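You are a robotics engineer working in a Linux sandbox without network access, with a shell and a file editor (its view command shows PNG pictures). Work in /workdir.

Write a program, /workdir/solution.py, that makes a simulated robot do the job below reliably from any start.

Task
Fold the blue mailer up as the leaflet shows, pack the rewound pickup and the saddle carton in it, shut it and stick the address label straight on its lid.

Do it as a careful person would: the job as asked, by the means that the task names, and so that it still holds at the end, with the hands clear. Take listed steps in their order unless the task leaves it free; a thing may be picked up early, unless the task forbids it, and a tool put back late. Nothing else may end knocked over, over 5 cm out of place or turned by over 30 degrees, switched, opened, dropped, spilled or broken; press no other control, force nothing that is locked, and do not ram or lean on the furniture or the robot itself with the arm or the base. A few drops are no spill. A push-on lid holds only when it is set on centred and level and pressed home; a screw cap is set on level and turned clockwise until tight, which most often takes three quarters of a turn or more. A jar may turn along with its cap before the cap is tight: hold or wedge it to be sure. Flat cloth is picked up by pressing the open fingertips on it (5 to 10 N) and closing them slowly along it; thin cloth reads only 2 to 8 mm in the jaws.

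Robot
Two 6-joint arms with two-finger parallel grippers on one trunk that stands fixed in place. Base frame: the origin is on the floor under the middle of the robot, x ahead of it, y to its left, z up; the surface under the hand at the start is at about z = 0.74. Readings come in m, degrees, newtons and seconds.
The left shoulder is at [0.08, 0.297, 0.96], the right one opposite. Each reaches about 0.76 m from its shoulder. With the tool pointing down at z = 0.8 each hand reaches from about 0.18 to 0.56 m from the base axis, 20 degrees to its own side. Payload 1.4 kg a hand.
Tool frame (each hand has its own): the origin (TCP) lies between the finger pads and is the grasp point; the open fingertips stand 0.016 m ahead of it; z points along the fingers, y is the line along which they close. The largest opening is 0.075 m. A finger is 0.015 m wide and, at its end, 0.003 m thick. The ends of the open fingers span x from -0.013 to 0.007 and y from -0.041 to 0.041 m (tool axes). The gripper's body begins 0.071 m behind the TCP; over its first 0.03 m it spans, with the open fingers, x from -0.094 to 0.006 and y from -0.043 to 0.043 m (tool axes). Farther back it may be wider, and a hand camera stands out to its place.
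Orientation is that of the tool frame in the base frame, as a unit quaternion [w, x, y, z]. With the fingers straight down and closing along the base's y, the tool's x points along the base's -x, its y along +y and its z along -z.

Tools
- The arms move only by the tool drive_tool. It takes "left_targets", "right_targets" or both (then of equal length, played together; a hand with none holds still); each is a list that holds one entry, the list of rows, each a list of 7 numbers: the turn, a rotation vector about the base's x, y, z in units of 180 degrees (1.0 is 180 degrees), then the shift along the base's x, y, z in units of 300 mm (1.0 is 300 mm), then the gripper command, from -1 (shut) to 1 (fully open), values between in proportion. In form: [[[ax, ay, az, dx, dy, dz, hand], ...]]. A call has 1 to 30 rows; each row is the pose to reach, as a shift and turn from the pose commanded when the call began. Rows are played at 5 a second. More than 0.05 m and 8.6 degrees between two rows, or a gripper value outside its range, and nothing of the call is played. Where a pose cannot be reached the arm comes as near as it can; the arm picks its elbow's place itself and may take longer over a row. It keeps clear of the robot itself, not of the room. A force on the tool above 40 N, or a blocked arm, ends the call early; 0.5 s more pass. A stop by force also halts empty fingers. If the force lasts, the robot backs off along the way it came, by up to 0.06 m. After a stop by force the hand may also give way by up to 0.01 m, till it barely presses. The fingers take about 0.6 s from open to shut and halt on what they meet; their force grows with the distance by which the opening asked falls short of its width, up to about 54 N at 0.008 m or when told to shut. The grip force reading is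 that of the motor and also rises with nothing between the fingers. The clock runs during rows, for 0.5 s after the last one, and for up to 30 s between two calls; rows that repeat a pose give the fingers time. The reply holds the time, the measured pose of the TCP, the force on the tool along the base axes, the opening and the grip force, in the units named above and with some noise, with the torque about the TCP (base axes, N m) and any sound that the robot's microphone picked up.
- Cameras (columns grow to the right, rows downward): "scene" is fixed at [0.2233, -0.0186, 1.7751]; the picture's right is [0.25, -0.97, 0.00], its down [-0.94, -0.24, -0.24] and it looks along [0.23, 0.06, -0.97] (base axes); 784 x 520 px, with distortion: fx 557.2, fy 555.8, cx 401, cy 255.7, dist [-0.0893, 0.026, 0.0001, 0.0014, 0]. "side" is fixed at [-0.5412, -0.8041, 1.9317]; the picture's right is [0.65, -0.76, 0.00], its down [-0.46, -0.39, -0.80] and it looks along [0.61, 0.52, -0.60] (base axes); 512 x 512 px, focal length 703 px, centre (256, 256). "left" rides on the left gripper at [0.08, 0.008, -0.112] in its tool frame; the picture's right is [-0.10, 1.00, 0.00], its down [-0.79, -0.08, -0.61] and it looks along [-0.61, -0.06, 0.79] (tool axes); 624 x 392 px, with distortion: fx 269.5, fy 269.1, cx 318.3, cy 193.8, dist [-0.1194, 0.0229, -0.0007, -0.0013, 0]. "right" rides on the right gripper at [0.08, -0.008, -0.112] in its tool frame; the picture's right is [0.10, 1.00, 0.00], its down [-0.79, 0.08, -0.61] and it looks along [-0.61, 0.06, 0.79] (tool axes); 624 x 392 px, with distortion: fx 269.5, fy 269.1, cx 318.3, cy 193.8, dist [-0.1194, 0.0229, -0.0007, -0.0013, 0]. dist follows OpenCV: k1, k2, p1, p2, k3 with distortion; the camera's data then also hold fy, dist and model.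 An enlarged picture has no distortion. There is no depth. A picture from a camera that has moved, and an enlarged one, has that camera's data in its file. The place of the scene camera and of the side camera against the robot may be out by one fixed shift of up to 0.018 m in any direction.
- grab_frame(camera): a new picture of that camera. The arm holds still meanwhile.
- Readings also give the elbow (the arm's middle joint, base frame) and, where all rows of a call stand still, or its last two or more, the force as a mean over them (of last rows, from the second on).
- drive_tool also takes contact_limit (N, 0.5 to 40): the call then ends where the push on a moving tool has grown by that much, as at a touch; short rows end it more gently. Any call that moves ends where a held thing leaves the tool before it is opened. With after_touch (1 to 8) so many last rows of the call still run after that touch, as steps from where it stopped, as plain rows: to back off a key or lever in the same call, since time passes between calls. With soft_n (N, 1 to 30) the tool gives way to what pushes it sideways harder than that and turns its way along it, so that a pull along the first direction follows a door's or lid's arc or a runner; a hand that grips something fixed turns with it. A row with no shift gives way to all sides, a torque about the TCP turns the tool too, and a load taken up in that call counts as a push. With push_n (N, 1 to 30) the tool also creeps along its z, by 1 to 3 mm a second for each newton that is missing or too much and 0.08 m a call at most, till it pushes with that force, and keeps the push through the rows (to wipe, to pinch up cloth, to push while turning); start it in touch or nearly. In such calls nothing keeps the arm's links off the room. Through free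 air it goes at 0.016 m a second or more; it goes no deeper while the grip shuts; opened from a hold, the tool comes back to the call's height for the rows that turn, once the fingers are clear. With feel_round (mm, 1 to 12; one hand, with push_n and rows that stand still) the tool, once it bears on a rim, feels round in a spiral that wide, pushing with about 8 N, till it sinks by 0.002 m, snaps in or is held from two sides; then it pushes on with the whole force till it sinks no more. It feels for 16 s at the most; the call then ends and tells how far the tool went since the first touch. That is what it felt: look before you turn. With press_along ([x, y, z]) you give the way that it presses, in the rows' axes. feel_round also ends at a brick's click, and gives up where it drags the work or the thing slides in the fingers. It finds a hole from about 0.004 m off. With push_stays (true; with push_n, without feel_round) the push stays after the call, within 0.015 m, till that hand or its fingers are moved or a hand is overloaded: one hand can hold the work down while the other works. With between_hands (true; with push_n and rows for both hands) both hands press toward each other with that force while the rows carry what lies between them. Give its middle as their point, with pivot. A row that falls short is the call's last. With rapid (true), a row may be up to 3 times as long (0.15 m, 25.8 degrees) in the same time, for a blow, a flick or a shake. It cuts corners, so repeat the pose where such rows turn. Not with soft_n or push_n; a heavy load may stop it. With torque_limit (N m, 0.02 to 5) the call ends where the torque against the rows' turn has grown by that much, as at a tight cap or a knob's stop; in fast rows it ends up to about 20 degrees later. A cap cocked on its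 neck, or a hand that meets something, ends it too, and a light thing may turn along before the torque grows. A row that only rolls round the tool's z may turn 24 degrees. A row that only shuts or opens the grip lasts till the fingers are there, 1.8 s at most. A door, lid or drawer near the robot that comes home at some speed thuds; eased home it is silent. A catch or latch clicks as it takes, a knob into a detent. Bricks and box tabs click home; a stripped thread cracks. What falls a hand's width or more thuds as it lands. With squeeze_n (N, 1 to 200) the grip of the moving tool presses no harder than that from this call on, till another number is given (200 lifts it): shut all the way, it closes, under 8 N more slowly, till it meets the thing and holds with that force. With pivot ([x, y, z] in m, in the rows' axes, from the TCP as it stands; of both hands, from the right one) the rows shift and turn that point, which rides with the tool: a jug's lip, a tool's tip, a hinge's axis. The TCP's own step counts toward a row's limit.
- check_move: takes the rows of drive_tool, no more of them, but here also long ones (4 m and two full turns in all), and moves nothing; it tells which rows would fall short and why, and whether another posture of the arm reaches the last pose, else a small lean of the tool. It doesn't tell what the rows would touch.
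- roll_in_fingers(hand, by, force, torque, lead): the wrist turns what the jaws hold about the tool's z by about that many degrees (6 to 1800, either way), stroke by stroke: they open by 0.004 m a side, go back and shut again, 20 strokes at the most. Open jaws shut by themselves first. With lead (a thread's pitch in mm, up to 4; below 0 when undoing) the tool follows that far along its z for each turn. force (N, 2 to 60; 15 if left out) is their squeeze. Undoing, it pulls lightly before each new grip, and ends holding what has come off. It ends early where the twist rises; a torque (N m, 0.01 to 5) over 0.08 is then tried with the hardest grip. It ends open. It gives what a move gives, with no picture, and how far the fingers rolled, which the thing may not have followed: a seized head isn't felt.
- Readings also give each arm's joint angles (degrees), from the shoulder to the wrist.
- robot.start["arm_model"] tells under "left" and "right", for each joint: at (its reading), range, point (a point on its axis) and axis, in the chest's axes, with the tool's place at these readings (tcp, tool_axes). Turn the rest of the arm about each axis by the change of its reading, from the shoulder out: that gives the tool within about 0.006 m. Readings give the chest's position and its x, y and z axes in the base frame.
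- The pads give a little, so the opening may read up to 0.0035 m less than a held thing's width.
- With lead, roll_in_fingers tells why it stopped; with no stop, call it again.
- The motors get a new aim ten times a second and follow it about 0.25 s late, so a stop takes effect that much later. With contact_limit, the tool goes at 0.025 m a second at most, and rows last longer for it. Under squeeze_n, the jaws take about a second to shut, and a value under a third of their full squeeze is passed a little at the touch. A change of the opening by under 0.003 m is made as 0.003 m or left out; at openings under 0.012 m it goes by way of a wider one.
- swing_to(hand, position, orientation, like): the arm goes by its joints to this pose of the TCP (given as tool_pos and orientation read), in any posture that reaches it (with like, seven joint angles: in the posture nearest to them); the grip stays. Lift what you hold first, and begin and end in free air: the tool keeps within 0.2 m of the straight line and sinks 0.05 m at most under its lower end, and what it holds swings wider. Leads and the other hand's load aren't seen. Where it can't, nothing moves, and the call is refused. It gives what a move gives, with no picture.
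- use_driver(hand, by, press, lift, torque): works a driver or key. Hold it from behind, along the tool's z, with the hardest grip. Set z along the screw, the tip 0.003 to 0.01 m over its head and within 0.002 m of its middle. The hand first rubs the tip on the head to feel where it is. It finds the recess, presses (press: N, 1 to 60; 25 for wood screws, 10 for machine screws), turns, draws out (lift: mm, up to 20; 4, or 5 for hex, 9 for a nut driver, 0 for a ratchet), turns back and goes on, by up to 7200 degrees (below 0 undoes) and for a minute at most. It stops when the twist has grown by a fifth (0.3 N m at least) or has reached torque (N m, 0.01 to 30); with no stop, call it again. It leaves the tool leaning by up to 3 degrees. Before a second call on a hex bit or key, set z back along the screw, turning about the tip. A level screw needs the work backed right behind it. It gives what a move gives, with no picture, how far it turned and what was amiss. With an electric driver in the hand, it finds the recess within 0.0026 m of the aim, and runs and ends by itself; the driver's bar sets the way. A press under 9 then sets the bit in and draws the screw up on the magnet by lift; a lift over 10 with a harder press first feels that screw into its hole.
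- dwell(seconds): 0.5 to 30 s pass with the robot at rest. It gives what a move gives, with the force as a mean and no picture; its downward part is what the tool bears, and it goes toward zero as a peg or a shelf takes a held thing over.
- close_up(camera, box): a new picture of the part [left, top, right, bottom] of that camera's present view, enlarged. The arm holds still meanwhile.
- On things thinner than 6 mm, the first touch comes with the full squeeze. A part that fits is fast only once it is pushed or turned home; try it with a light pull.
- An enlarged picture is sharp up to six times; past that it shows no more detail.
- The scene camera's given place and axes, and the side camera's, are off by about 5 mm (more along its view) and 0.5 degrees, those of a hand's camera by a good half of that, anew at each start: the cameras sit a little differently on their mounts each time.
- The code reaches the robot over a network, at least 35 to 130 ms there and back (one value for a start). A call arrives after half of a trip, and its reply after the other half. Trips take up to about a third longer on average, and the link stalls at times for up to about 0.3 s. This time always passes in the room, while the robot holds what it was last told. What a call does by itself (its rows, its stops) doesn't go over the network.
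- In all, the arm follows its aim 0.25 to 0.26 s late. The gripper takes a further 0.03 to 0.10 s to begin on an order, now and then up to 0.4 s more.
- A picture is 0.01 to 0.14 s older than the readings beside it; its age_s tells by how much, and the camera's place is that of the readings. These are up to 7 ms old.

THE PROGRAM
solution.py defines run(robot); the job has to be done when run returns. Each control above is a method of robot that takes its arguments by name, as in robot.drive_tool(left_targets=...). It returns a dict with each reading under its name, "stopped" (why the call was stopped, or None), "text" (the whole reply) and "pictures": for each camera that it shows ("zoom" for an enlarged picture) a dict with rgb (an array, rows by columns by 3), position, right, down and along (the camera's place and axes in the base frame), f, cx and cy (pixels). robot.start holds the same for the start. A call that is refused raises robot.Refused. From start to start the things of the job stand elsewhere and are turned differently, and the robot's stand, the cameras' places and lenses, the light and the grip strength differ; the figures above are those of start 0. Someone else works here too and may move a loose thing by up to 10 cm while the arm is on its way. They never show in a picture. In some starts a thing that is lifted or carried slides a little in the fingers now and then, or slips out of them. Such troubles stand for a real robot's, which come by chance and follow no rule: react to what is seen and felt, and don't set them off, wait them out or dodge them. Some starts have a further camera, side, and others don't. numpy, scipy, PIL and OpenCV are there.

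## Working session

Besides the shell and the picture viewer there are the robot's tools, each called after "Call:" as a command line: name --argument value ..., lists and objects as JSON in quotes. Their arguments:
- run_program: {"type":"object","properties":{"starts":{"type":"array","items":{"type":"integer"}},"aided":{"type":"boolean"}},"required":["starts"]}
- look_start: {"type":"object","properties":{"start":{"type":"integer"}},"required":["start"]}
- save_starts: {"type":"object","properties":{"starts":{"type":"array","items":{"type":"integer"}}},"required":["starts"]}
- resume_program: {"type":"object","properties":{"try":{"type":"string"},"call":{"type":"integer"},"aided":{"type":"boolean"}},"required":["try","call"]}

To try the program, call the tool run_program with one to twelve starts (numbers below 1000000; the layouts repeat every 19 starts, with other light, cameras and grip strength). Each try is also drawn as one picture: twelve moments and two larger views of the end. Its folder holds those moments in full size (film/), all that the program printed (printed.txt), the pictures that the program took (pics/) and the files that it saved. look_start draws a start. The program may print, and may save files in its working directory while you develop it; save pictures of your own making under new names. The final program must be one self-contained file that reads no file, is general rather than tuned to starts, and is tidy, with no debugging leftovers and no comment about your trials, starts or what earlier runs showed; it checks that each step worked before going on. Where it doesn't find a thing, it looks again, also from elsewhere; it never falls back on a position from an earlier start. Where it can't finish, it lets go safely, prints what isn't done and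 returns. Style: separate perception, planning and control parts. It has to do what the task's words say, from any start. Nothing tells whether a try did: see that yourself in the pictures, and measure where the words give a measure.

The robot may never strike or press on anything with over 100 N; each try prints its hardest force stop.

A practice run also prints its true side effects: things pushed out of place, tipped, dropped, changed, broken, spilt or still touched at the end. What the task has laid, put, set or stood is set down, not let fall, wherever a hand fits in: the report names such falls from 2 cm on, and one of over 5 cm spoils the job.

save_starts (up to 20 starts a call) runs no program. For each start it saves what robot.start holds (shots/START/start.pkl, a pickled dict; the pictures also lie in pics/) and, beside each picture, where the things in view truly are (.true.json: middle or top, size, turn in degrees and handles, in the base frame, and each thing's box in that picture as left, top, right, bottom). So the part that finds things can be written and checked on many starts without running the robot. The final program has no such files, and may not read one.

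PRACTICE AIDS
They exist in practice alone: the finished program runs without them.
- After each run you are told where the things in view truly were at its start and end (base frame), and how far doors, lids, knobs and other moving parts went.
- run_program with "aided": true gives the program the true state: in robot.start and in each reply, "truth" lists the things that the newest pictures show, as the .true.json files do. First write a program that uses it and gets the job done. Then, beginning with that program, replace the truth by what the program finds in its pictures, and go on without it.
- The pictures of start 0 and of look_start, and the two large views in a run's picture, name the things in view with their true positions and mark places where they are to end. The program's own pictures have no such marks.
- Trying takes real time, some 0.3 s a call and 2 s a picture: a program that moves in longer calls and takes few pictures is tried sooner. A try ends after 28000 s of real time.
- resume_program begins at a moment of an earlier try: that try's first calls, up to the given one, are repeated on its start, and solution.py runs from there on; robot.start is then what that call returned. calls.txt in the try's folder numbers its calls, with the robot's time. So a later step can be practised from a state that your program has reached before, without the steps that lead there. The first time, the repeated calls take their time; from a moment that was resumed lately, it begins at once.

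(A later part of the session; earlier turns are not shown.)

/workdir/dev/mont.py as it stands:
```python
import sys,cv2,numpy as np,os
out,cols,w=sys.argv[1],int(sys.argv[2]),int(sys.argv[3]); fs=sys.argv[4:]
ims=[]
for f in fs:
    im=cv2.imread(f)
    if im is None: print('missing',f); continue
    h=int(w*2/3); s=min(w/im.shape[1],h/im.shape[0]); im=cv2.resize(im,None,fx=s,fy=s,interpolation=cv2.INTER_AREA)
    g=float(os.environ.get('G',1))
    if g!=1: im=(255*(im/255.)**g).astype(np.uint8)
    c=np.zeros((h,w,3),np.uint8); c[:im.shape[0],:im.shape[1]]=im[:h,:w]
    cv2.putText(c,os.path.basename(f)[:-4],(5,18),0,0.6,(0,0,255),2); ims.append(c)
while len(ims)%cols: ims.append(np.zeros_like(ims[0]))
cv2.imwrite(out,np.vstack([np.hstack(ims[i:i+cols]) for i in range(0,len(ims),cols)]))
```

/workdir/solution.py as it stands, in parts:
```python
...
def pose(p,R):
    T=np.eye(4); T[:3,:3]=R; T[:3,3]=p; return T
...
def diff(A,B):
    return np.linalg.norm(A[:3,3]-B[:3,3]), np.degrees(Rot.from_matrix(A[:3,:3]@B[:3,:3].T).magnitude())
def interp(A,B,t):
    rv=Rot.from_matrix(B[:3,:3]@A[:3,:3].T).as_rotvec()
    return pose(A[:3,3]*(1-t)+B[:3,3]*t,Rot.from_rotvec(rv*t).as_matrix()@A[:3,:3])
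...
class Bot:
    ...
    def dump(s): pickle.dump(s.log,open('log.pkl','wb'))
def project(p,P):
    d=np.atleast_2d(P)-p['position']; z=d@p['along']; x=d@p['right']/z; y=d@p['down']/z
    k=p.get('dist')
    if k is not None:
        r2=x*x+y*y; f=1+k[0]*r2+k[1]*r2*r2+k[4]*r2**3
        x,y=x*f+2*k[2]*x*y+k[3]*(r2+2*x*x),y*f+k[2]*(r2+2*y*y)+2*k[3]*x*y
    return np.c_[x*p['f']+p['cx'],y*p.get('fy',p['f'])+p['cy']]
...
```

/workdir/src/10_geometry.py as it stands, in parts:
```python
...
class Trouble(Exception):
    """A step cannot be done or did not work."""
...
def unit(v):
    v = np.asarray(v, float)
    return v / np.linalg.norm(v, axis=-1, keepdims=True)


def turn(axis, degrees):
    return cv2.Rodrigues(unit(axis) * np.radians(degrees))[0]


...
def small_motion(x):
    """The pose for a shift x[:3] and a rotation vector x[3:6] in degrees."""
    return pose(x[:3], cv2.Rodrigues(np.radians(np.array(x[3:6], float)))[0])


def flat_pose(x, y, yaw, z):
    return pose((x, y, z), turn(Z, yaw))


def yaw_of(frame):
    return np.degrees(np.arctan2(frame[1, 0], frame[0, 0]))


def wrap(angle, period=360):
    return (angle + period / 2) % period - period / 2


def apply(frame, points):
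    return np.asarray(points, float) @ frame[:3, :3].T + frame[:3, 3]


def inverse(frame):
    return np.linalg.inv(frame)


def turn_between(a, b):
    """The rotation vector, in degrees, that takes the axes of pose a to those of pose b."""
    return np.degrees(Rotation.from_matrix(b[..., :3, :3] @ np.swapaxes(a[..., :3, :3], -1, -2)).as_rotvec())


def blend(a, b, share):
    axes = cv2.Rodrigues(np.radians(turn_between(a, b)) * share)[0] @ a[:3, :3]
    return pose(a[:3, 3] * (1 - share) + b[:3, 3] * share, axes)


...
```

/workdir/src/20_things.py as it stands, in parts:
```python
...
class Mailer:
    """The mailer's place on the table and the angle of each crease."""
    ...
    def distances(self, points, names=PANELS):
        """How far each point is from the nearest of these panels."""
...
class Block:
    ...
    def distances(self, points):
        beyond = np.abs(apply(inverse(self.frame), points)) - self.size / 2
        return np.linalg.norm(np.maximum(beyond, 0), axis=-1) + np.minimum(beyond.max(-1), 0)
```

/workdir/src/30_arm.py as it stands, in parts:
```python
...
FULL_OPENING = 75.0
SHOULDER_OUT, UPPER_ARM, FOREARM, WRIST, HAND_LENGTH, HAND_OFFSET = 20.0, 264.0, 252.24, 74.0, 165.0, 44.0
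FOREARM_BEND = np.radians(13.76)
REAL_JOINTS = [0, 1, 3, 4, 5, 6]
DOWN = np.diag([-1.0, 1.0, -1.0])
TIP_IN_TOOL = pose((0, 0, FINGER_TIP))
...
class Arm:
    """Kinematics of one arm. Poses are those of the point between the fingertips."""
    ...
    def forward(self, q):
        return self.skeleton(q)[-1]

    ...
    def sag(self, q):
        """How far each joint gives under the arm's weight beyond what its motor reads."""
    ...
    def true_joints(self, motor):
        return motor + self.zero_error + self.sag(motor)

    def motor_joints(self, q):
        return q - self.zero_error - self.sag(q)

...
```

```bash
cd /workdir; sed -i 's/74.0, 165.0, 44.0/74.0, 166.3, 44.0/' src/30_arm.py; cat > src/40_perception.py <<'EOF'
# ======================================================================================
# Perception: pictures, the flat blank, calibration
# ======================================================================================

class View:
    """A picture with the camera that took it."""

    def __init__(self, picture):
        self.rgb = np.asarray(picture["rgb"])
        left, _, right = np.linalg.svd(np.c_[picture["right"], picture["down"], picture["along"]])
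        self.given = pose(1000 * np.asarray(picture["position"]), left @ right)
        self.frame = self.given
        self.focal = np.array([picture["f"], picture.get("fy", picture["f"])], float)
        self.centre = np.array([picture["cx"], picture["cy"]], float) - 0.5
        self.dist = np.array(picture.get("dist", np.zeros(5)), float)
        self.size = np.array(self.rgb.shape[1::-1])
        self.hand = self.motor = None
        self.smooth = cv2.GaussianBlur(self.rgb.astype(np.float32), (0, 0), 0.8) + 6
        self.blue = (self.smooth[..., 2] - self.smooth[..., 0]) / (self.smooth[..., 2] + self.smooth[..., 0])

    def project(self, points, frame=None):
        """Pixels of points in the room; those far outside the lens's field come out off the picture."""
        frame = self.frame if frame is None else frame
        local = (np.asarray(points, float) - frame[:3, 3]) @ frame[:3, :3]
        depth = np.maximum(local[..., 2], 1.0)
        x, y = local[..., 0] / depth, local[..., 1] / depth
        r2 = np.minimum(x * x + y * y, 3.2)
        k1, k2, p1, p2, k3 = self.dist
        radial = 1 + k1 * r2 + k2 * r2 ** 2 + k3 * r2 ** 3
        near = r2 < 3.2
        bent = np.stack([x * radial + near * (2 * p1 * x * y + p2 * (r2 + 2 * x * x)),
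                         y * radial + near * (p1 * (r2 + 2 * y * y) + 2 * p2 * x * y)], -1)
        return bent * self.focal + self.centre

    def rays(self, pixels):
        matrix = np.array([[self.focal[0], 0, self.centre[0]], [0, self.focal[1], self.centre[1]], [0, 0, 1]])
        stop = (cv2.TERM_CRITERIA_COUNT, 20, 0)
        flat = cv2.undistortPointsIter(np.asarray(pixels, float).reshape(-1, 1, 2), matrix, self.dist, None, None, stop)
        return unit(np.c_[flat[:, 0], np.ones(len(flat))] @ self.frame[:3, :3].T)

    def on_level(self, pixels, height):
        rays = self.rays(pixels)
        return self.frame[:3, 3] + rays * ((height - self.frame[2, 3]) / rays[:, 2:])

    def shows(self, points, margin=0):
        pixels = self.project(points)
        return ((pixels >= margin) & (pixels < self.size - margin)).all(-1)

    def top_view(self, image, plane, reach, step):
        """The image laid onto a plane: rows along its Y, columns along its X, from -reach to reach."""
        line = np.arange(-reach, reach + 0.1 * step, step)
        grid = np.stack([*np.meshgrid(line, line), np.zeros((len(line),) * 2)], -1)
        return sample(image, self.project(apply(plane, grid)))


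def sample(image, pixels):
    pixels = np.clip(pixels, -9, 9999).astype(np.float32)
    return cv2.remap(image, pixels[..., 0], pixels[..., 1], cv2.INTER_LINEAR,
                     borderMode=cv2.BORDER_CONSTANT, borderValue=(np.nan,) * 4)


def outline_marks(step):
    """Points along the panels' edges: (panel, point in the flat blank, outward direction, is it a cut edge)."""
    marks = []
    flat = Mailer(np.eye(4))
    for name, panel in PANELS.items():
        for a, b in zip(panel.outline, np.roll(panel.outline, -1, 0)):
            length = np.linalg.norm(b - a)
            if length < 6:
                continue
            along = (b - a) / length
            outward = np.array([along[1], -along[0], 0])
            count = max(1, int((length - 4) / step))
            for s in 2 + (np.arange(count) + 0.5) * (length - 4) / count:
                point = np.array([*(a + along * s), CARD / 2])
                marks.append((name, point, outward, flat.distances(point + 4 * outward) > 2))
    return marks


BLANK_EDGE = np.array([(point, outward) for _, point, outward, cut in outline_marks(5) if cut])


def search_blank(view, near, reach, yaws):
    """The pose of the flat blank that best covers the blue in a picture, and the share it explains."""
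    step, half = 3.0, 282
    plane = pose((near[0], near[1], TABLE + CARD))
    blue = np.nan_to_num(view.top_view(view.blue, plane, reach + half, step))
    evidence = (blue > 0.2).astype(np.float32) - (blue < -0.15)
    best = (-np.inf, None)
    for yaw in yaws:
        stencil = np.zeros((int(2 * half / step) + 1,) * 2, np.float32)
        for panel in PANELS.values():
            corners = (panel.outline @ turn(Z, yaw)[:2, :2].T + half) / step
            cv2.fillPoly(stencil, [np.round(corners * 16).astype(np.int32)], 1.0, shift=4)
        rim = cv2.dilate(stencil, np.ones((9, 9))) - stencil
        _, score, _, (column, row) = cv2.minMaxLoc(cv2.matchTemplate(evidence, stencil - rim, cv2.TM_CCORR))
        score /= (stencil + rim).sum()
        if score > best[0]:
            best = (score, flat_pose(near[0] + column * step - reach, near[1] + row * step - reach, yaw, TABLE))
    return best[1], best[0]


def edge_normals(view, points, outward, along, frame=None):
    """Pixels of edge points and the directions across the edge in the picture."""
    pixels = view.project(points, frame)
    tangent = unit(view.project(points + along, frame) - pixels + 1e-9)
    normals = np.stack([tangent[:, 1], -tangent[:, 0]], -1)
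    flip = ((view.project(points + outward, frame) - pixels) * normals).sum(-1) < 0
    return pixels, np.where(flip[:, None], -normals, normals)


def blank_edges(view, blank, frame, reach):
    """Where the flat blank's edges show in a picture: their points on the blank, pixels and normals."""
    local, outward = BLANK_EDGE[:, 0].copy(), BLANK_EDGE[:, 1] @ blank[:3, :3].T
    facing = ((frame[:3, 3] - apply(blank, local)) * outward).sum(-1) > 0
    local[:, 2] = np.where(facing, 0, CARD)
    pixels, normals = edge_normals(view, apply(blank, local), outward, np.cross(outward, Z), frame)
    steps = np.arange(-reach - 3, reach + 3.1, 0.5)
    blue = sample(view.blue, pixels[:, None] + normals[:, None] * steps[:, None])
    fall = np.where((blue[:, :-12] > 0.12) & (blue[:, 12:] < -0.12), blue[:, 4:-8] - blue[:, 8:-4], 0)
    window = np.clip(fall.argmax(1)[:, None] + np.arange(-3, 4), 0, fall.shape[1] - 1)
    weights = np.take_along_axis(fall, window, 1) ** 2 + 1e-9
    found = pixels + normals * ((steps[6:-6][window] * weights).sum(1) / weights.sum(1))[:, None]
    seen = fall.max(1) > 0.1
    return local[seen], found[seen], normals[seen]


def edge_errors(view, edges, blank, frame):
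    local, found, normals = edges
    return ((view.project(apply(blank, local), frame) - found) * normals).sum(-1)


def fit_camera(view, blank, frame):
    """Move a camera until the blank's outline matches its picture; gives the pose and the edges."""
    scale = np.array([20, 20, 20, 4, 4, 4.0])
    about_blank = pose(blank[:3, 3])
    x = np.zeros(6)

    def moved(x):
        return about_blank @ small_motion(x) @ inverse(about_blank) @ frame

    for reach in (24, 14, 8, 4, 3):
        edges = blank_edges(view, blank, moved(x), reach)
        x = least_squares(lambda x: np.r_[edge_errors(view, edges, blank, moved(x)), x / scale], x,
                          loss="soft_l1", f_scale=max(0.5, reach / 10), x_scale=scale).x
    good = np.abs(edge_errors(view, edges, blank, moved(x))) < 1.5
    return moved(x), tuple(part[good] for part in edges)


def read_blank(view, near, reach, yaws):
    """Find the flat blank in a picture: its pose as that camera has it, and its edges; or None."""
    rough, score = search_blank(view, near, reach, yaws)
    if score < 0.15:
        return None
    frame, edges = fit_camera(view, rough, view.frame)
    if len(edges[0]) < 45:
        return None
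    seen = view.frame @ inverse(frame) @ rough
    return flat_pose(seen[0, 3], seen[1, 3], yaw_of(seen), TABLE), edges


class Calibration:
    """What the readings and the cameras' data are off by, found from pictures of the flat blank."""

    def __init__(self, arms):
        self.arms = arms
        self.mounts = {camera: np.zeros(6) for camera in (*HANDS, "scene")}
        self.sightings = []
        self.fingertips = {hand: [] for hand in HANDS}

    def camera_frame(self, view, zero_error=None, mount=None):
        if view.hand is None:
            mount = self.mounts["scene"] if mount is None else mount
            return view.given @ small_motion(mount)
        arm = self.arms[view.hand]
        zero_error = arm.zero_error if zero_error is None else zero_error
        mount = self.mounts[view.hand] if mount is None else mount
        return arm.forward(view.motor + zero_error + view.sag) @ view.mount @ small_motion(mount)

    def solve(self, blank):
        """Fit the joints' zero errors, the cameras' mounts and the blank's pose; gives that pose."""
        spread = np.r_[[1.5] * 12, ([2.5] * 3 + [0.3] * 3) * 2, [11] * 3, [0.5] * 3, 30, 30, 5]

        def unpack(x):
            zero = {"left": np.radians(x[:6]), "right": np.radians(x[6:12]), None: None}
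            mounts = {"left": x[12:18], "right": x[18:24], None: x[24:30]}
            return zero, mounts, blank @ flat_pose(*x[30:], 0)

        def errors(x):
            zero, mounts, frame = unpack(x)
            parts = [x / spread]
            for view, edges in self.sightings:
                camera = self.camera_frame(view, zero[view.hand], mounts[view.hand])
                parts.append(edge_errors(view, edges, frame, camera) * 3 / np.sqrt(len(edges[0])))
            for hand in HANDS:
                for view, point, pixel in self.fingertips[hand]:
                    camera = view.mount @ small_motion(mounts[hand])
                    parts.append((view.project(point, camera) - pixel) * 600 / view.focal)
            return np.concatenate(parts)

        zero, mounts, frame = unpack(least_squares(errors, np.zeros(33), x_scale=spread, max_nfev=15).x)
        for hand in HANDS:
            self.arms[hand].zero_error, self.mounts[hand] = zero[hand], mounts[hand]
        self.mounts["scene"] = mounts[None]
        return frame


EOF
cat > src/60_control.py <<'EOF'
# ======================================================================================
# Control
# ======================================================================================

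class Rig:
    """Drives the arms along true fingertip poses and takes calibrated pictures."""

    def __init__(self, robot):
        self.robot = robot
        self.reply = start = robot.start
        self.arms = {hand: Arm(hand, start["arm_model"][hand], start["chest position"]) for hand in HANDS}
        self.calibration = Calibration(self.arms)
        self.lenses = {name: View(picture) for name, picture in start["pictures"].items()}
        self.mounts = {hand: inverse(self.read_tip(hand)) @ self.lenses[hand].given for hand in HANDS}
        self.command = {hand: self.read_tip(hand) for hand in HANDS}
        self.grip = dict.fromkeys(HANDS, FULL_OPENING)

    def read_tip(self, hand):
        w, x, y, z = self.reply[f"{hand}_orientation"]
        axes = Rotation.from_quat([x, y, z, w]).as_matrix()
        return pose(1000 * np.array(self.reply[f"{hand}_tool_pos"]), axes) @ TIP_IN_TOOL

    def motor(self, hand):
        return np.radians(np.array(self.reply[f"{hand}_joint angles"])[REAL_JOINTS])

    def tip(self, hand):
        """Where the fingertips truly are."""
        arm = self.arms[hand]
        return arm.forward(arm.true_joints(arm.solve(self.read_tip(hand))[0]))

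    def aim(self, hand):
        """Where the fingertips would truly be if the arm met its command."""
        arm = self.arms[hand]
        return arm.forward(arm.true_joints(arm.solve(self.command[hand])[0]))

    def opening(self, hand):
        return 1000 * self.reply[f"{hand}_opening"]

    def force(self, hand):
        return np.array(self.reply[f"{hand}_wrist_force"])

    def rows(self, hand, commands):
        start, tools = self.command[hand] @ inverse(TIP_IN_TOOL), commands @ inverse(TIP_IN_TOOL)
        grip = np.full((len(tools), 1), 2 * self.grip[hand] / FULL_OPENING - 1)
        return np.hstack([turn_between(start, tools) / 180, (tools - start)[:, :3, 3] / 300, grip]).tolist()

    def drive(self, paths, grip=None, speed=60, hold=1, **options):
        """Move the hands through their poses together, at a speed in mm/s; gives False if cut short."""
        self.grip.update(grip or {})
        paths = {hand: [self.aim(hand)] for hand in grip or {}} | paths
        paths = {hand: [self.aim(hand), *np.reshape(path, (-1, 4, 4))] for hand, path in paths.items()}
        commands = {}
        for hand, poses in resample(paths, speed / 5).items():
            arm = self.arms[hand]
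            joints, slack = arm.solve(np.array(poses + poses[-1:] * hold))
            if slack.min() < -12:
                raise Trouble(f"a pose is out of the {hand} arm's reach")
            commands[hand] = arm.forward(arm.motor_joints(joints))
        for first in range(0, len(next(iter(commands.values()))), 30):
            part = {hand: poses[first:first + 30] for hand, poses in commands.items()}
            self.reply = self.robot.drive_tool(**{f"{hand}_targets": [self.rows(hand, poses)]
                                                  for hand, poses in part.items()}, **options)
            if self.reply["stopped"] or "out of reach" in self.reply["text"]:
                self.command.update({hand: self.read_tip(hand) for hand in part})
                return False
            self.command.update({hand: poses[-1] for hand, poses in part.items()})
        return True

    def look(self, camera, around=None, radius=None):
        """A picture, enlarged to a ball round a point if one is given."""
        if around is None:
            self.reply = self.reply | self.robot.grab_frame(camera=camera)
            return self.placed(View(self.reply["pictures"][camera]), camera)
        lens = self.lenses[camera]
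        frame = self.camera_frame(camera)
        half = radius * lens.focal[0] / np.linalg.norm(around - frame[:3, 3]) * lens.size / lens.size[1]
        half = np.clip(half, lens.size / 12, lens.size / 2 - 1)
        middle = np.clip(lens.project(around, frame), half, lens.size - half)
        self.reply = self.reply | self.robot.close_up(camera=camera, box=[int(v) for v in (*middle - half, *middle + half)])
        return self.placed(View(self.reply["pictures"]["zoom"]), camera)

    def camera_frame(self, camera):
        mount = small_motion(self.calibration.mounts.get(camera, np.zeros(6)))
        return (self.tip(camera) @ self.mounts[camera] if camera in HANDS else self.lenses[camera].given) @ mount

    def placed(self, view, camera):
        if camera in HANDS:
            arm = self.arms[camera]
            view.hand, view.mount = camera, self.mounts[camera]
            view.motor = arm.solve(self.read_tip(camera))[0]
            view.sag = arm.sag(view.motor)
        view.frame = self.camera_frame(camera)
        return view


def resample(paths, step):
    """Cut the hands' paths into rows of equal time; a short path waits at its end."""
    count = max(len(path) for path in paths.values())
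    paths = {hand: np.array(path + path[-1:] * (count - len(path))) for hand, path in paths.items()}
    lengths = np.max([np.maximum(np.linalg.norm(np.diff(path[:, :3, 3], axis=0), axis=1) / min(step, 42),
                                 np.linalg.norm(turn_between(path[:-1], path[1:]), axis=1) / min(step / 2, 7.5))
                      for path in paths.values()], 0)
    clock = np.r_[0, np.cumsum(lengths + 1e-6)]
    places = np.interp(np.linspace(0, clock[-1], int(np.ceil(clock[-1])) + 1)[1:], clock, np.arange(count))
    legs = np.minimum(places.astype(int), count - 2)
    return {hand: [blend(path[leg], path[leg + 1], place - leg) for leg, place in zip(legs, places)]
            for hand, path in paths.items()}


EOF
cat > src/50_planning.py <<'EOF'
# ======================================================================================
# Planning
# ======================================================================================

def natural_pose(arm, position, pitch=0.0, sideways=0.0, roll=0.0):
    """Fingers down in the arm's own plane, then pitched outward, swung sideways and rolled."""
    heading = np.degrees(np.arctan2(*(np.asarray(position)[:2] - arm.root[:2])[::-1]))
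    return pose(position, turn(Z, heading) @ turn(Y, -pitch) @ turn(X, sideways) @ turn(Z, roll) @ DOWN)


def joint_path(arm, start, goal):
    first, last = arm.solve(start)[0], arm.solve(goal)[0]
    count = int(np.degrees(np.abs(last - first)).max() / 4) + 3
    return arm.forward(first + (last - first) * np.linspace(0, 1, count)[1:, None])


EOF
cat > dev/harness.py <<'EOF'
# ---------------- dev harness
import signal, pickle, os, time, json
np.set_printoptions(precision=1, suppress=True, linewidth=200)
def watchdog(sec):
    def boom(*a): raise RuntimeError('watchdog')
    signal.signal(signal.SIGALRM,boom); signal.alarm(sec)
SHORT={n:''.join(w[0] for w in n.split()) if ' ' in n else n for n in CREASES}
def truth_name(n):
    return n.replace('blue mailer ','').replace('wall top','top').replace(' wall','').replace('lid wing','wing').replace(' flap','')
class Spy:
    def __init__(s,robot):
        s.robot=robot; s.start=robot.start; s.n=0; s.truth={}; s.fresh=set(); s.take(robot.start); s.Refused=getattr(robot,'Refused',Exception); s.hist=[]
    def take(s,r):
        if 'truth' in r:
            s.fresh=set()
            for t in r['truth']: s.truth[truth_name(t['name'])]=t; s.fresh.add(truth_name(t['name']))
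    def __getattr__(s,k):
        f=getattr(s.robot,k)
        def call(**kw):
            r=f(**kw); s.n+=1; s.take(r)
            if k!='check_move':
                extra=[l for l in r['text'].split('\n') if not l.startswith(('time','left_','right_','chest','left joints','right joints','taken')) and 'f, cx' not in l]
                if r['stopped'] or extra: print(f'  !![{s.n}]',r['stopped'],[e[:170] for e in extra])
            return r
        return call
    def frame(s):
        t=s.truth['blue mailer']; return flat_pose(t['centre'][0]*1000,t['centre'][1]*1000,t['yaw'],TABLE)
    def angles(s): return {k:t['now'] for k,t in s.truth.items() if 'now' in t and k in CREASES}
def rep(rig,M,tag=''):
    s=rig.robot; I=inverse(M); o=f'[{s.n}] {tag:9s}'
    for h in HANDS:
        t=rig.tip(h)
        if t[2,3]<880: o+=f' {h[0]}{np.round((I@t)[:3,3]).astype(int)}e{I[:3,:3]@(t-rig.aim(h))[:3,3]}F{I[:3,:3]@rig.force(h)}'.replace('  ',' ')
    if 'blue mailer' in s.truth:
        m=s.truth['blue mailer']; o+=f' M{np.round(apply(I,np.array(m["centre"])*1000)).astype(int)}y{wrap(m["yaw"]-yaw_of(M)):.0f}t{m["tilt"]}'
    print(o,' '.join(f'{SHORT[k]}{"=" if k in s.fresh else "~"}{a:.0f}' for k,a in s.angles().items() if abs(a)>0.9))
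def save(view,name): cv2.imwrite(name+'.jpg',view.rgb[:,:,::-1])
def checkpoint(obj,rig,name):
    spy=rig.robot; rig.robot=None; rig.reply={k:v for k,v in rig.reply.items() if k!='pictures'}
    sg=rig.calibration.sightings; rig.calibration.sightings=[]
    with open(f'ck_{name}.pkl','wb') as f: Pk(f).dump((obj,spy.n,spy.truth))
    rig.robot=spy; rig.calibration.sightings=sg; print(f'CHECKPOINT {name} call {spy.n}')
class Pk(pickle.Pickler):
    def persistent_id(s,o):
        if isinstance(o,type) and globals().get(o.__name__) is o and o.__module__ not in ('builtins',) and not o.__module__.startswith(('scipy','numpy')): return o.__name__
    def reducer_override(s,o):
        c=type(o)
        if globals().get(c.__name__) is c and not c.__module__.startswith(('scipy','numpy','builtins')):
            import copyreg; return copyreg._reconstructor,(c,object,None),o.__dict__
        return NotImplemented
class Un(pickle.Unpickler):
    def persistent_load(s,n): return globals()[n]
def restore(robot,path):
    obj,n,truth=Un(open(path,'rb')).load(); spy=Spy(robot); spy.n=n; spy.truth=truth|spy.truth; return obj,spy
def tool(M,p,lean,cam):
    z=-unit(lean); x=np.asarray(cam,float); x=unit(x-z*(x@z))
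    return M@pose(p,np.c_[x,np.cross(z,x),z])
EOF
cat > dev/mk.sh <<'EOF'
#!/bin/bash
cd /workdir; cat src/*.py dev/harness.py "$@" > solution.py; python3 -m py_compile solution.py; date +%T
EOF
cat > dev/out.sh <<'EOF'
#!/bin/bash
cd /workdir; n=$(ls -d runs/* | tail -1 | cut -c1-8); for d in ${n}_*; do echo "== $d"; cut -c1-${1:-250} $d/printed.txt | tail -${2:-70}; done; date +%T
EOF
chmod +x dev/*.sh
cat > dev/cal.py <<'EOF'
CALIBRATION_POSES = [(0, 20, 150, 0, 0, 0), (-30, 0, 110, 20, 25, 70), (30, 40, 120, -15, -25, 60), (0, -10, 100, 25, -20, -20),
                     (30, 20, 130, -10, 25, -70), (-20, 40, 110, 10, -10, -90)]
def park(rig,hand): return natural_pose(rig.arms[hand],(300,-SIDE[hand]*430,1000))
def travel(rig,goals,**kw):
    return rig.drive({h:joint_path(rig.arms[h],rig.aim(h),g) for h,g in goals.items()},speed=200,**kw)
def calibrate(rig):
    travel(rig,{h:park(rig,h) for h in HANDS},grip=dict.fromkeys(HANDS,0))
    v=rig.look('scene'); blank,edges=read_blank(v,(330,0),240,np.arange(-150,-29,3)); cal=rig.calibration
    v=rig.look('scene',apply(blank,(0,60,0)),260); blank,edges=read_blank(v,blank[:2,3],9,[yaw_of(blank)]); cal.sightings.append((v,edges))
    for h in HANDS:
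        for x,y,z,pitch,side,roll in CALIBRATION_POSES:
            p=apply(blank,(x,y,z)); p[0]=max(p[0],300)
            T=natural_pose(rig.arms[h],p,pitch,side,roll)
            if rig.arms[h].solve(T)[1]<3: print('skip'); continue
            travel(rig,{h:T},hold=2); v=rig.look(h)
            got=read_blank(v,blank[:2,3],45,yaw_of(blank)+np.arange(-8,9,2))
            if got is None: print('none'); continue
            cal.sightings.append((v,got[1]))
        travel(rig,{h:park(rig,h)})
    t=time.time(); blank=cal.solve(blank)
    print('cal',time.time()-t,[ (len(e[0]),round(float(np.std(edge_errors(v,e,blank,cal.camera_frame(v)))),1)) for v,e in cal.sightings])
    print({h:np.degrees(rig.arms[h].zero_error) for h in HANDS},cal.mounts,blank[:2,3],yaw_of(blank))
    return blank
EOF
cat > dev/e5.py <<'EOF'
def run(robot):
    watchdog(400)
    rig=Rig(Spy(robot)); M=calibrate(rig); rep(rig,M); checkpoint((rig,M),rig,'cal')
EOF
dev/mk.sh dev/cal.py dev/e5.py
```

```text
20:03:56
```

Call:
run_program --starts '[15]' --aided true

```text
start 15: the program ran to its end; ended at 43 s after 23 calls; force stops 0; side effects: none; picture: runs/007_start15/film.png
truly, at the start (base frame, m): blue mailer middle [0.312, 0.057, 0.741], turned -84.0 degrees; rewound pickup middle [0.512, 0.257, 0.748], turned 128.0 degrees; blue mailer inside top [0.316, 0.057, 0.743], turned -84.0 degrees; saddle carton middle [0.447, 0.356, 0.748], turned -176.0 degrees; address label middle [0.431, -0.232, 0.815], turned -78.0 degrees; blue mailer right front ear middle [0.245, -0.054, 0.741], turned to -0.0 degrees (shut 90.0, open 0.0); blue mailer right outer wall middle [0.324, -0.055, 0.741], turned to -0.0 degrees (shut 90.0, open 0.0); blue mailer right wall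 top middle [0.328, -0.087, 0.741], turned to -0.0 degrees (shut 90.0, open 0.0); blue mailer left inner wall middle [0.293, 0.232, 0.741], turned to -0.0 degrees (shut 90.0, open 0.0); blue mailer left wall top middle [0.297, 0.201, 0.741], turned to -0.0 degrees (shut 90.0, open 0.0); blue mailer left outer wall middle [0.3, 0.168, 0.741], turned to -0.0 degrees (shut 90.0, open 0.0); blue mailer right inner wall middle [0.331, -0.119, 0.741], turned to -0.0 degrees (shut 90.0, open 0.0); blue mailer front wall middle [0.233, 0.048, 0.741], turned to 0.0 degrees (shut 90.0, open 0.0); blue mailer left back ear middle [0.38, 0.167, 0.741], turned to 0.0 degrees (shut 90.0, open 0.0); blue mailer right back ear middle [0.402, -0.037, 0.741], turned to 0.0 degrees (shut 90.0, open 0.0); blue mailer left front ear middle [0.223, 0.15, 0.741], turned to -0.0 degrees (shut 90.0, open 0.0)
truly, at the end (base frame, m): blue mailer middle [0.312, 0.057, 0.741], turned -84.0 degrees; rewound pickup middle [0.512, 0.257, 0.748], turned 128.0 degrees; blue mailer inside top [0.316, 0.057, 0.743], turned -84.0 degrees; saddle carton middle [0.447, 0.356, 0.748], turned -176.0 degrees; address label middle [0.431, -0.232, 0.815], turned -78.0 degrees; machine head middle [0.309, -0.445, 0.763], turned -96.0 degrees; machine head middle [0.31, -0.391, 0.763], turned -86.0 degrees; machine head middle [0.31, -0.495, 0.763], turned -87.0 degrees; machine head middle [0.31, -0.548, 0.763], turned -93.0 degrees; ukulele neck middle [0.21, -0.602, 0.767], turned -90.0 degrees; bush washer middle [0.333, -0.625, 0.757], turned -90.0 degrees; bush nut middle [0.295, -0.625, 0.752], turned -90.0 degrees; neck stand middle [0.21, -0.618, 0.748], turned -90.0 degrees; blue mailer left inner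 wall middle [0.293, 0.232, 0.741], turned to -0.0 degrees (shut 90.0, open 0.0); blue mailer left wall top middle [0.297, 0.201, 0.741], turned to -0.0 degrees (shut 90.0, open 0.0); label feeder middle [0.473, -0.222, 0.777], turned -78.0 degrees
truly, parts that move: blue mailer right front ear turns from 90 (shut) to 0 (open) degrees: -0 at the start, -0 to -0 on the way, -0 at the end; blue mailer right outer wall turns from 90 (shut) to 0 (open) degrees: -0 at the start, -0 to -0 on the way, -0 at the end; blue mailer right wall top turns from 90 (shut) to 0 (open) degrees: -0 at the start, -0 to -0 on the way, -0 at the end; blue mailer left inner wall turns from 90 (shut) to 0 (open) degrees: -0 at the start, -0 to -0 on the way, -0 at the end; blue mailer left wall top turns from 90 (shut) to 0 (open) degrees: -0 at the start, -0 to -0 on the way, -0 at the end; blue mailer left outer wall turns from 90 (shut) to 0 (open) degrees: -0 at the start, -0 to -0 on the way, -0 at the end; blue mailer right inner wall turns from 90 (shut) to 0 (open) degrees: -0 at the start, -0 to -0 on the way, -0 at the end; blue mailer front wall turns from 90 (shut) to 0 (open) degrees: 0 at the start, 0 to 0 on the way, 0 at the end
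skip
skip
skip
cal 0.2740037441253662 [(237, 0.3), (163, 0.4), (150, 0.4), (115, 0.6), (124, 0.7), (120, 0.6), (156, 0.8), (97, 0.5), (161, 0.8), (142, 0.5)]
{'left': array([ 0.9, -0.7,  0.2, -1. ,  2.3, -2.5]), 'right': array([ 0.7, -0.9,  0.6, -2. ,  0.9, -0.3])} {'left': array([4.2, 0.4, 2. , 0.1, 0.2, 0.1]), 'right': array([ 1.4, -2.4,  0. , -0.1,  0.1,  0. ]), 'scene': array([-5.6, -4.8, 10.3,  0.2, -0.2, -0.3])} [314.1  58.9] -83.92965164128987
[23]           M[ 2 -2  1]y-0t0 
CHECKPOINT cal call 23
```

```bash
cd /workdir; cat > dev/e6.py <<'EOF'
def run(robot):
    watchdog(500)
    rig=Rig(Spy(robot)); M=calibrate(rig); checkpoint((rig,M),rig,'cal')
    pin=lambda z: tool(M,[45,20,z],[0.6,0.25,1],[0,-1,0])
    lf=lambda y,z: tool(M,[-45,y,z],[-0.2,-0.1,1],[-1,0,0])
    travel(rig,{'left':lf(-122,150),'right':pin(150)})
    rig.drive({'left':lf(-122,20),'right':pin(20)}); rep(rig,M,'hover')
    for z in (4,0,-4,-8):
        rig.drive({'right':pin(z)},speed=25); rep(rig,M,f'pin{z}')
    for z in (4,0,-2):
        rig.drive({'left':lf(-122,z)},speed=25); rep(rig,M,f'dn{z}')
    for y in (-113,-109,-105):
        rig.drive({'left':lf(y,-1)},speed=25); rep(rig,M,f'y{y}')
    save(rig.look('left'),'h0')
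    ar=lambda a,r: lf(-51.5-r*cos(a),-1+r*sin(a))
    for a0,a1 in ((0,10),(10,25),(25,45)):
        rig.drive({'left':[ar(a,53.5) for a in np.linspace(a0,a1,5)]},speed=25); save(rig.look('left'),f'h{a1}'); rep(rig,M,f'arc{a1}')
    def face(a,r=48,o=3): return lf(-51.5-r*cos(a)-o*sin(a),1.3+r*sin(a)-o*cos(a))
    cur=45
    for top in (60,90,120,150):
        rig.drive({'left':[face(a) for a in np.arange(cur,top+1,5)]},speed=40); save(rig.look('left'),f'hp{top}'); rep(rig,M,f'push{top}')
        cur=top-45
        rig.drive({'left':[face(a) for a in np.arange(top,cur-1,-5)]},speed=40); save(rig.look('left'),f'hr{top}'); rep(rig,M,f'back{cur}')
    rig.drive({'left':[face(a) for a in np.arange(cur,30,-5)]},speed=40); rep(rig,M,'away')
    for s in (5,30):
        rig.reply=rig.robot.dwell(seconds=s); rep(rig,M,'wait')
    save(rig.look('scene',apply(M,(0,0,0)),200),'s1')
EOF
dev/mk.sh dev/cal.py dev/e6.py
```

```text
20:05:01
```

Call:
run_program --starts '[12]' --aided true

```text
start 12: the program ran to its end; ended at 123 s after 62 calls; force stops 0; side effects: ret box is still touched; picture: runs/008_start12/film.png
truly, at the start (base frame, m): blue mailer middle [0.347, -0.046, 0.741], turned -111.0 degrees; rewound pickup middle [0.39, 0.183, 0.748], turned 9.0 degrees; blue mailer inside top [0.35, -0.048, 0.743], turned -111.0 degrees; saddle carton middle [0.258, 0.172, 0.748], turned 164.0 degrees; address label middle [0.451, -0.28, 0.815], turned -110.0 degrees; blue mailer left front ear middle [0.309, 0.077, 0.742], turned to -0.0 degrees (shut 90.0, open 0.0); blue mailer left outer wall middle [0.387, 0.059, 0.741], turned to -0.0 degrees (shut 90.0, open 0.0); blue mailer left wall top middle [0.398, 0.089, 0.741], turned to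 0.0 degrees (shut 90.0, open 0.0); blue mailer left inner wall middle [0.41, 0.118, 0.741], turned to 0.0 degrees (shut 90.0, open 0.0); blue mailer front wall middle [0.272, -0.018, 0.741], turned to -0.0 degrees (shut 90.0, open 0.0); blue mailer right front ear middle [0.236, -0.114, 0.741], turned to -0.0 degrees (shut 90.0, open 0.0); blue mailer right outer wall middle [0.307, -0.152, 0.741], turned to 0.0 degrees (shut 90.0, open 0.0); blue mailer left back ear middle [0.457, 0.021, 0.741], turned to 0.0 degrees (shut 90.0, open 0.0); blue mailer right wall top middle [0.295, -0.182, 0.741], turned to 0.0 degrees (shut 90.0, open 0.0); blue mailer right inner wall middle [0.284, -0.211, 0.741], turned to 0.0 degrees (shut 90.0, open 0.0); blue mailer back wall middle [0.422, -0.075, 0.741], turned to -0.0 degrees (shut 90.0, open 0.0)
truly, at the end (base frame, m): blue mailer middle [0.348, -0.043, 0.741], turned -111.0 degrees; rewound pickup middle [0.39, 0.183, 0.748], turned 9.0 degrees; blue mailer inside top [0.351, -0.044, 0.743], turned -111.0 degrees; saddle carton middle [0.258, 0.172, 0.748], turned 164.0 degrees; address label middle [0.451, -0.28, 0.815], turned -110.0 degrees; blue mailer front wall middle [0.273, -0.014, 0.742], turned to 0.0 degrees (shut 90.0, open 0.0); blue mailer right outer wall middle [0.307, -0.148, 0.741], turned to 0.0 degrees (shut 90.0, open 0.0); blue mailer left front ear middle [0.311, 0.081, 0.742], turned to -0.0 degrees (shut 90.0, open 0.0); blue mailer right back ear middle [0.385, -0.167, 0.742], turned to 0.0 degrees (shut 90.0, open 0.0); blue mailer back wall middle [0.423, -0.072, 0.741], turned to 0.0 degrees (shut 90.0, open 0.0); blue mailer right wall top middle [0.296, -0.178, 0.742], turned to -0.0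 degrees (shut 90.0, open 0.0); blue mailer right front ear middle [0.237, -0.11, 0.742], turned to 0.0 degrees (shut 90.0, open 0.0); blue mailer left outer wall middle [0.388, 0.062, 0.742], turned to 0.0 degrees (shut 90.0, open 0.0); blue mailer right inner wall middle [0.284, -0.207, 0.742], turned to -0.0 degrees (shut 90.0, open 0.0); blue mailer right lid wing middle [0.463, -0.187, 0.741], turned to 0.0 degrees (shut 90.0, open 0.0); blue mailer left wall top middle [0.4, 0.093, 0.742], turned to -0.0 degrees (shut 90.0, open 0.0)
truly, parts that move: blue mailer left front ear turns from 90 (shut) to 0 (open) degrees: -0 at the start, -0 to -0 on the way, -0 at the end; blue mailer left outer wall turns from 90 (shut) to 0 (open) degrees: -0 at the start, -0 to -0 on the way, 0 at the end; blue mailer left wall top turns from 90 (shut) to 0 (open) degrees: 0 at the start, 0 to 0 on the way, -0 at the end; blue mailer left inner wall turns from 90 (shut) to 0 (open) degrees: 0 at the start, 0 to 0 on the way, 0 at the end; blue mailer front wall turns from 90 (shut) to 0 (open) degrees: -0 at the start, -0 to -0 on the way, 0 at the end; blue mailer right front ear turns from 90 (shut) to 0 (open) degrees: -0 at the start, -0 to -0 on the way, 0 at the end; blue mailer right outer wall turns from 90 (shut) to 0 (open) degrees: 0 at the start, 0 to 0 on the way, 0 at the end; blue mailer left back ear turns from 90 (shut) to 0 (open) degrees: 0 at the start, 0 to 0 on the way, 0 at the end
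M[-11 -10   1]y2t0 
[30] dn4       l[ -44 -120  6]e[0.6 1.5 2. ]F[0.2 0.2 2.6] r[42 21 3]e[-3.3 1.3 11.2]F[ 1.9 -0.5 5.6] M[-11 -10   1]y2t0 
[31] dn0       l[ -44 -120  4]e[1. 1.4 4.2]F[ 0.2 -1.2 3.9] r[42 21 3]e[-3.4 1.4 11.2]F[ 2. -0.6 6.7] M[-11 -10   1]y2t0 
[32] dn-2      l[ -44 -120  4]e[1. 1.4 6.1]F[-0.3 -1.8 5. ] r[42 21 3]e[-3.5 1.4 11.2]F[ 1.6 -0.7 5.2] M[-11 -10   1]y2t0 
[33] y-113     l[ -44 -120  4]e[ 0.5 -7.  5.4]F[ 1. -4.6 5.7] r[42 21 3]e[-3.5 1.4 11.2]F[ 1.9 -1.2 5.9] M[-11 -10   1]y2t0 
[34] y-109     l[ -44 -120  4]e[ 0.7 -10.8  5.4]F[-0.5 -3.6 6.7] r[42 21 3]e[-3.5 1.4 11.2]F[ 1.4 -0.  5.7] M[-11 -10   1]y2t0 
[35] y-105     l[ -44 -119  4]e[ 0.6 -14.5  5.1]F[ 0.5 -5.2 7.3] r[42 21 3]e[-3.5 1.4 11.2]F[1.3 0.1 5.7] M[-11 -10   1]y2t0 
[38] arc10     l[ -45 -110  7]e[-0.6 -6.3 -1.8]F[-0.5 -0.1 0. ] r[41 21 3]e[-3.6 1.3 11.2]F[ 1.4 -0.  6.3] M[-11 -10   1]y2t0 
[40] arc25     l[ -43 -103  18]e[ 1.5 -3.2 -3.3]F[ 0.6 -0.4 -1.4] r[41 21 3]e[-3.6 1.3 11.2]F[ 1.6 -0.8 5.8] M[-11 -10   1]y2t0 
[42] arc45     l[-44 -91 34]e[ 0.6 -1.8 -2.6]F[ 0.3 -0.2 -1.1] r[41 21 3]e[-3.6 1.3 11.2]F[ 1.3 -1.2 6.2] M[-11 -10   1]y2t0 
[44] push60    l[-44 -78 43]e[ 1.2 -0.2 1.5]F[-0.8 -1.7 0. ] r[41 21 3]e[-3.6 1.3 11.2]F[ 2.3 -0.4 5.2] M[-11 -10   1]y2t0 
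[46] back15    l[-44 -96 14]e[1. 2.6 2.7]F[-0.5 0.2 1. ] r[41 21 3]e[-3.7 1.3 11.2]F[1.8 0.4 5.1] M[-11 -10   1]y2t0 
[48] push90    l[-45 -55 50]e[-0.4 -1.  1.1]F[-0.3 -0.6 1.7] r[41 21 3]e[-3.7 1.3 11.2]F[ 1.2 -0.2 5.6] M[-11 -10   1]y2t0 
[50] back45    l[-46 -87 32]e[-1. -0.2 -1.4]F[ 0.7 1.7 -0.1] r[41 21 3]e[-3.7 1.3 11.2]F[ 1.7 -0.7 6.6] M[-11 -10   1]y2t0 
[52] push120   l[-45 -30 45]e[-0.4 -0.6 0.1]F[-0.7 -1.7 0.5] r[41 21 3]e[-3.7 1.3 11.2]F[ 2.5 -0.3 5.6] M[-11 -10   1]y2t0 
[54] back75    l[-46 -65 46]e[-1.  1.2 -0.6]F[ 0.6 2. -0.3] r[41 21 3]e[-3.8 1.3 11.2]F[ 1.6 -0.3 5.3] M[-11 -10   1]y2t0 
[56] push150   l[-45 -12 29]e[-0.1 -0.8 0.6]F[-0.3 -2.8 1.2] r[41 21 3]e[-3.8 1.3 11.2]F[ 2. -0.1 6.2] M[-11 -10   1]y2t0 
[58] back105   l[-45 -41 46]e[-0.4 0.5 -2.1]F[0.7 2.6 0.1] r[41 21 3]e[-3.8 1.2 11.3]F[ 1.2 -0.1 5.4] M[-11 -10   1]y2t0 
[59] away      l[-46 -92 26]e[-1. -0.1 -0. ]F[-2.5 -2.6 0.6] r[41 21 3]e[-3.8 1.2 11.3]F[ 2.4 -0.1 6.1] M[-11 -10   1]y2t0 
[60] wait      l[-46 -92 27]e[-0.8 0.1 0.1]F[-0.7 -0.3 0.1] r[41 21 3]e[-3.9 1.2 11.2]F[ 1.8 -0.2 4.6] M[-11 -10   1]y2t0 
[61] wait      l[-45 -92 27]e[-0.5 -0.  0.2]F[-0.2 0.8 -0.7] r[41 21 3]e[-3.9 1. 11.2]F[ 1.2 -0.3 5.1] M[-11 -10   1]y2t0
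```

```bash
cd /workdir; dev/out.sh 200 | head -22
```

```text
== runs/008_start12
skip
skip
skip
cal 0.259296178817749 [(235, 0.5), (150, 0.5), (135, 0.5), (116, 0.5), (165, 0.4), (105, 0.3), (176, 0.6), (156, 0.4), (184, 0.7), (133, 0.4)]
{'left': array([ 1.6, -1.4, -0.3, -3.3,  0.3,  2.4]), 'right': array([-2.7, -0.9,  1.1, -0.5, -1.2,  0.4])} {'left': array([-0.5, -0.3, -3.3,  0.1,  0.1, -0. ]), 'right': array([ 3.1,  1.7, -9.2, -0.1
CHECKPOINT cal call 23
[25] hover     l[ -44 -121  22]e[0.5 0.6 1.9]F[-0.1 -0.1 1.2] r[45 22 22]e[0.1 2.2 2. ]F[-0.5 -0.1 2.1] M[ -7 -10   1]y2t0 
[26] pin4      l[ -44 -121  22]e[0.4 0.6 1.8]F[ 1.3 0.2 -0.2] r[45 22 6]e[-0.2 1.8 1.8]F[0. 0.2 0.3] M[ -7 -10   1]y2t0 
[27] pin0      l[ -44 -121  22]e[0.4 0.6 1.8]F[0.8 0.9 1.8] r[45 22 4]e[0.3 1.8 3.6]F[ 1.4 -0.7 2.5] M[ -7 -10   1]y2t0 
[28] pin-4     l[ -44 -121  22]e[0.4 0.6 1.8]F[ 0.7 -0.  1.2] r[43 21 4]e[-1.8 1.5 7.6]F[ 0.4 -0.  4.1] M[ -8 -10   1]y2t0 
[29] pin-8     l[ -45 -121  22]e[0.3 0.6 1.8]F[-0.6 -0.6 1.2] r[42 21 3]e[-3.3 1.3 11.2]F[ 2. -0.4 5.6] M[-11 -10   1]y2t0 
[30] dn4       l[ -44 -120  6]e[0.6 1.5 2. ]F[0.2 0.2 2.6] r[42 21 3]e[-3.3 1.3 11.2]F[ 1.9 -0.5 5.6] M[-11 -10   1]y2t0 
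[31] dn0       l[ -44 -120  4]e[1. 1.4 4.2]F[ 0.2 -1.2 3.9] r[42 21 3]e[-3.4 1.4 11.2]F[ 2. -0.6 6.7] M[-11 -10   1]y2t0 
[32] dn-2      l[ -44 -120  4]e[1. 1.4 6.1]F[-0.3 -1.8 5. ] r[42 21 3]e[-3.5 1.4 11.2]F[ 1.6 -0.7 5.2] M[-11 -10   1]y2t0 
[33] y-113     l[ -44 -120  4]e[ 0.5 -7.  5.4]F[ 1. -4.6 5.7] r[42 21 3]e[-3.5 1.4 11.2]F[ 1.9 -1.2 5.9] M[-11 -10   1]y2t0 
[34] y-109     l[ -44 -120  4]e[ 0.7 -10.8  5.4]F[-0.5 -3.6 6.7] r[42 21 3]e[-3.5 1.4 11.2]F[ 1.4 -0.  5.7] M[-11 -10   1]y2t0 
[35] y-105     l[ -44 -119  4]e[ 0.6 -14.5  5.1]F[ 0.5 -5.2 7.3] r[42 21 3]e[-3.5 1.4 11.2]F[1.3 0.1 5.7] M[-11 -10   1]y2t0 
[38] arc10     l[ -45 -110  7]e[-0.6 -6.3 -1.8]F[-0.5 -0.1 0. ] r[41 21 3]e[-3.6 1.3 11.2]F[ 1.4 -0.  6.3] M[-11 -10   1]y2t0 
[40] arc25     l[ -43 -103  18]e[ 1.5 -3.2 -3.3]F[ 0.6 -0.4 -1.4] r[41 21 3]e[-3.6 1.3 11.2]F[ 1.6 -0.8 5.8] M[-11 -10   1]y2t0 
[42] arc45     l[-44 -91 34]e[ 0.6 -1.8 -2.6]F[ 0.3 -0.2 -1.1] r[41 21 3]e[-3.6 1.3 11.2]F[ 1.3 -1.2 6.2] M[-11 -10   1]y2t0 
[44] push60    l[-44 -78 43]e[ 1.2 -0.2 1.5]F[-0.8 -1.7 0. ] r[41 21 3]e[-3.6 1.3 11.2]F[ 2.3 -0.4 5.2] M[-11 -10   1]y2t0 
```

```bash
cd /workdir; head -6 runs/008_start12/printed.txt | tail -2; cd runs/008_start12; G=0.7 python3 ../../dev/mont.py ../../dev/v.png 2 624 h0.jpg h10.jpg h25.jpg s1.jpg
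```

```text
{'left': array([ 1.6, -1.4, -0.3, -3.3,  0.3,  2.4]), 'right': array([-2.7, -0.9,  1.1, -0.5, -1.2,  0.4])} {'left': array([-0.5, -0.3, -3.3,  0.1,  0.1, -0. ]), 'right': array([ 3.1,  1.7, -9.2, -0.1,  0.2,  0. ]), 'scene': array([-0.4, -1.5, 18.3,  0.1,  0.2,  1.7])} [353.  -56.6] -112.88441170550095
CHECKPOINT cal call 23
```

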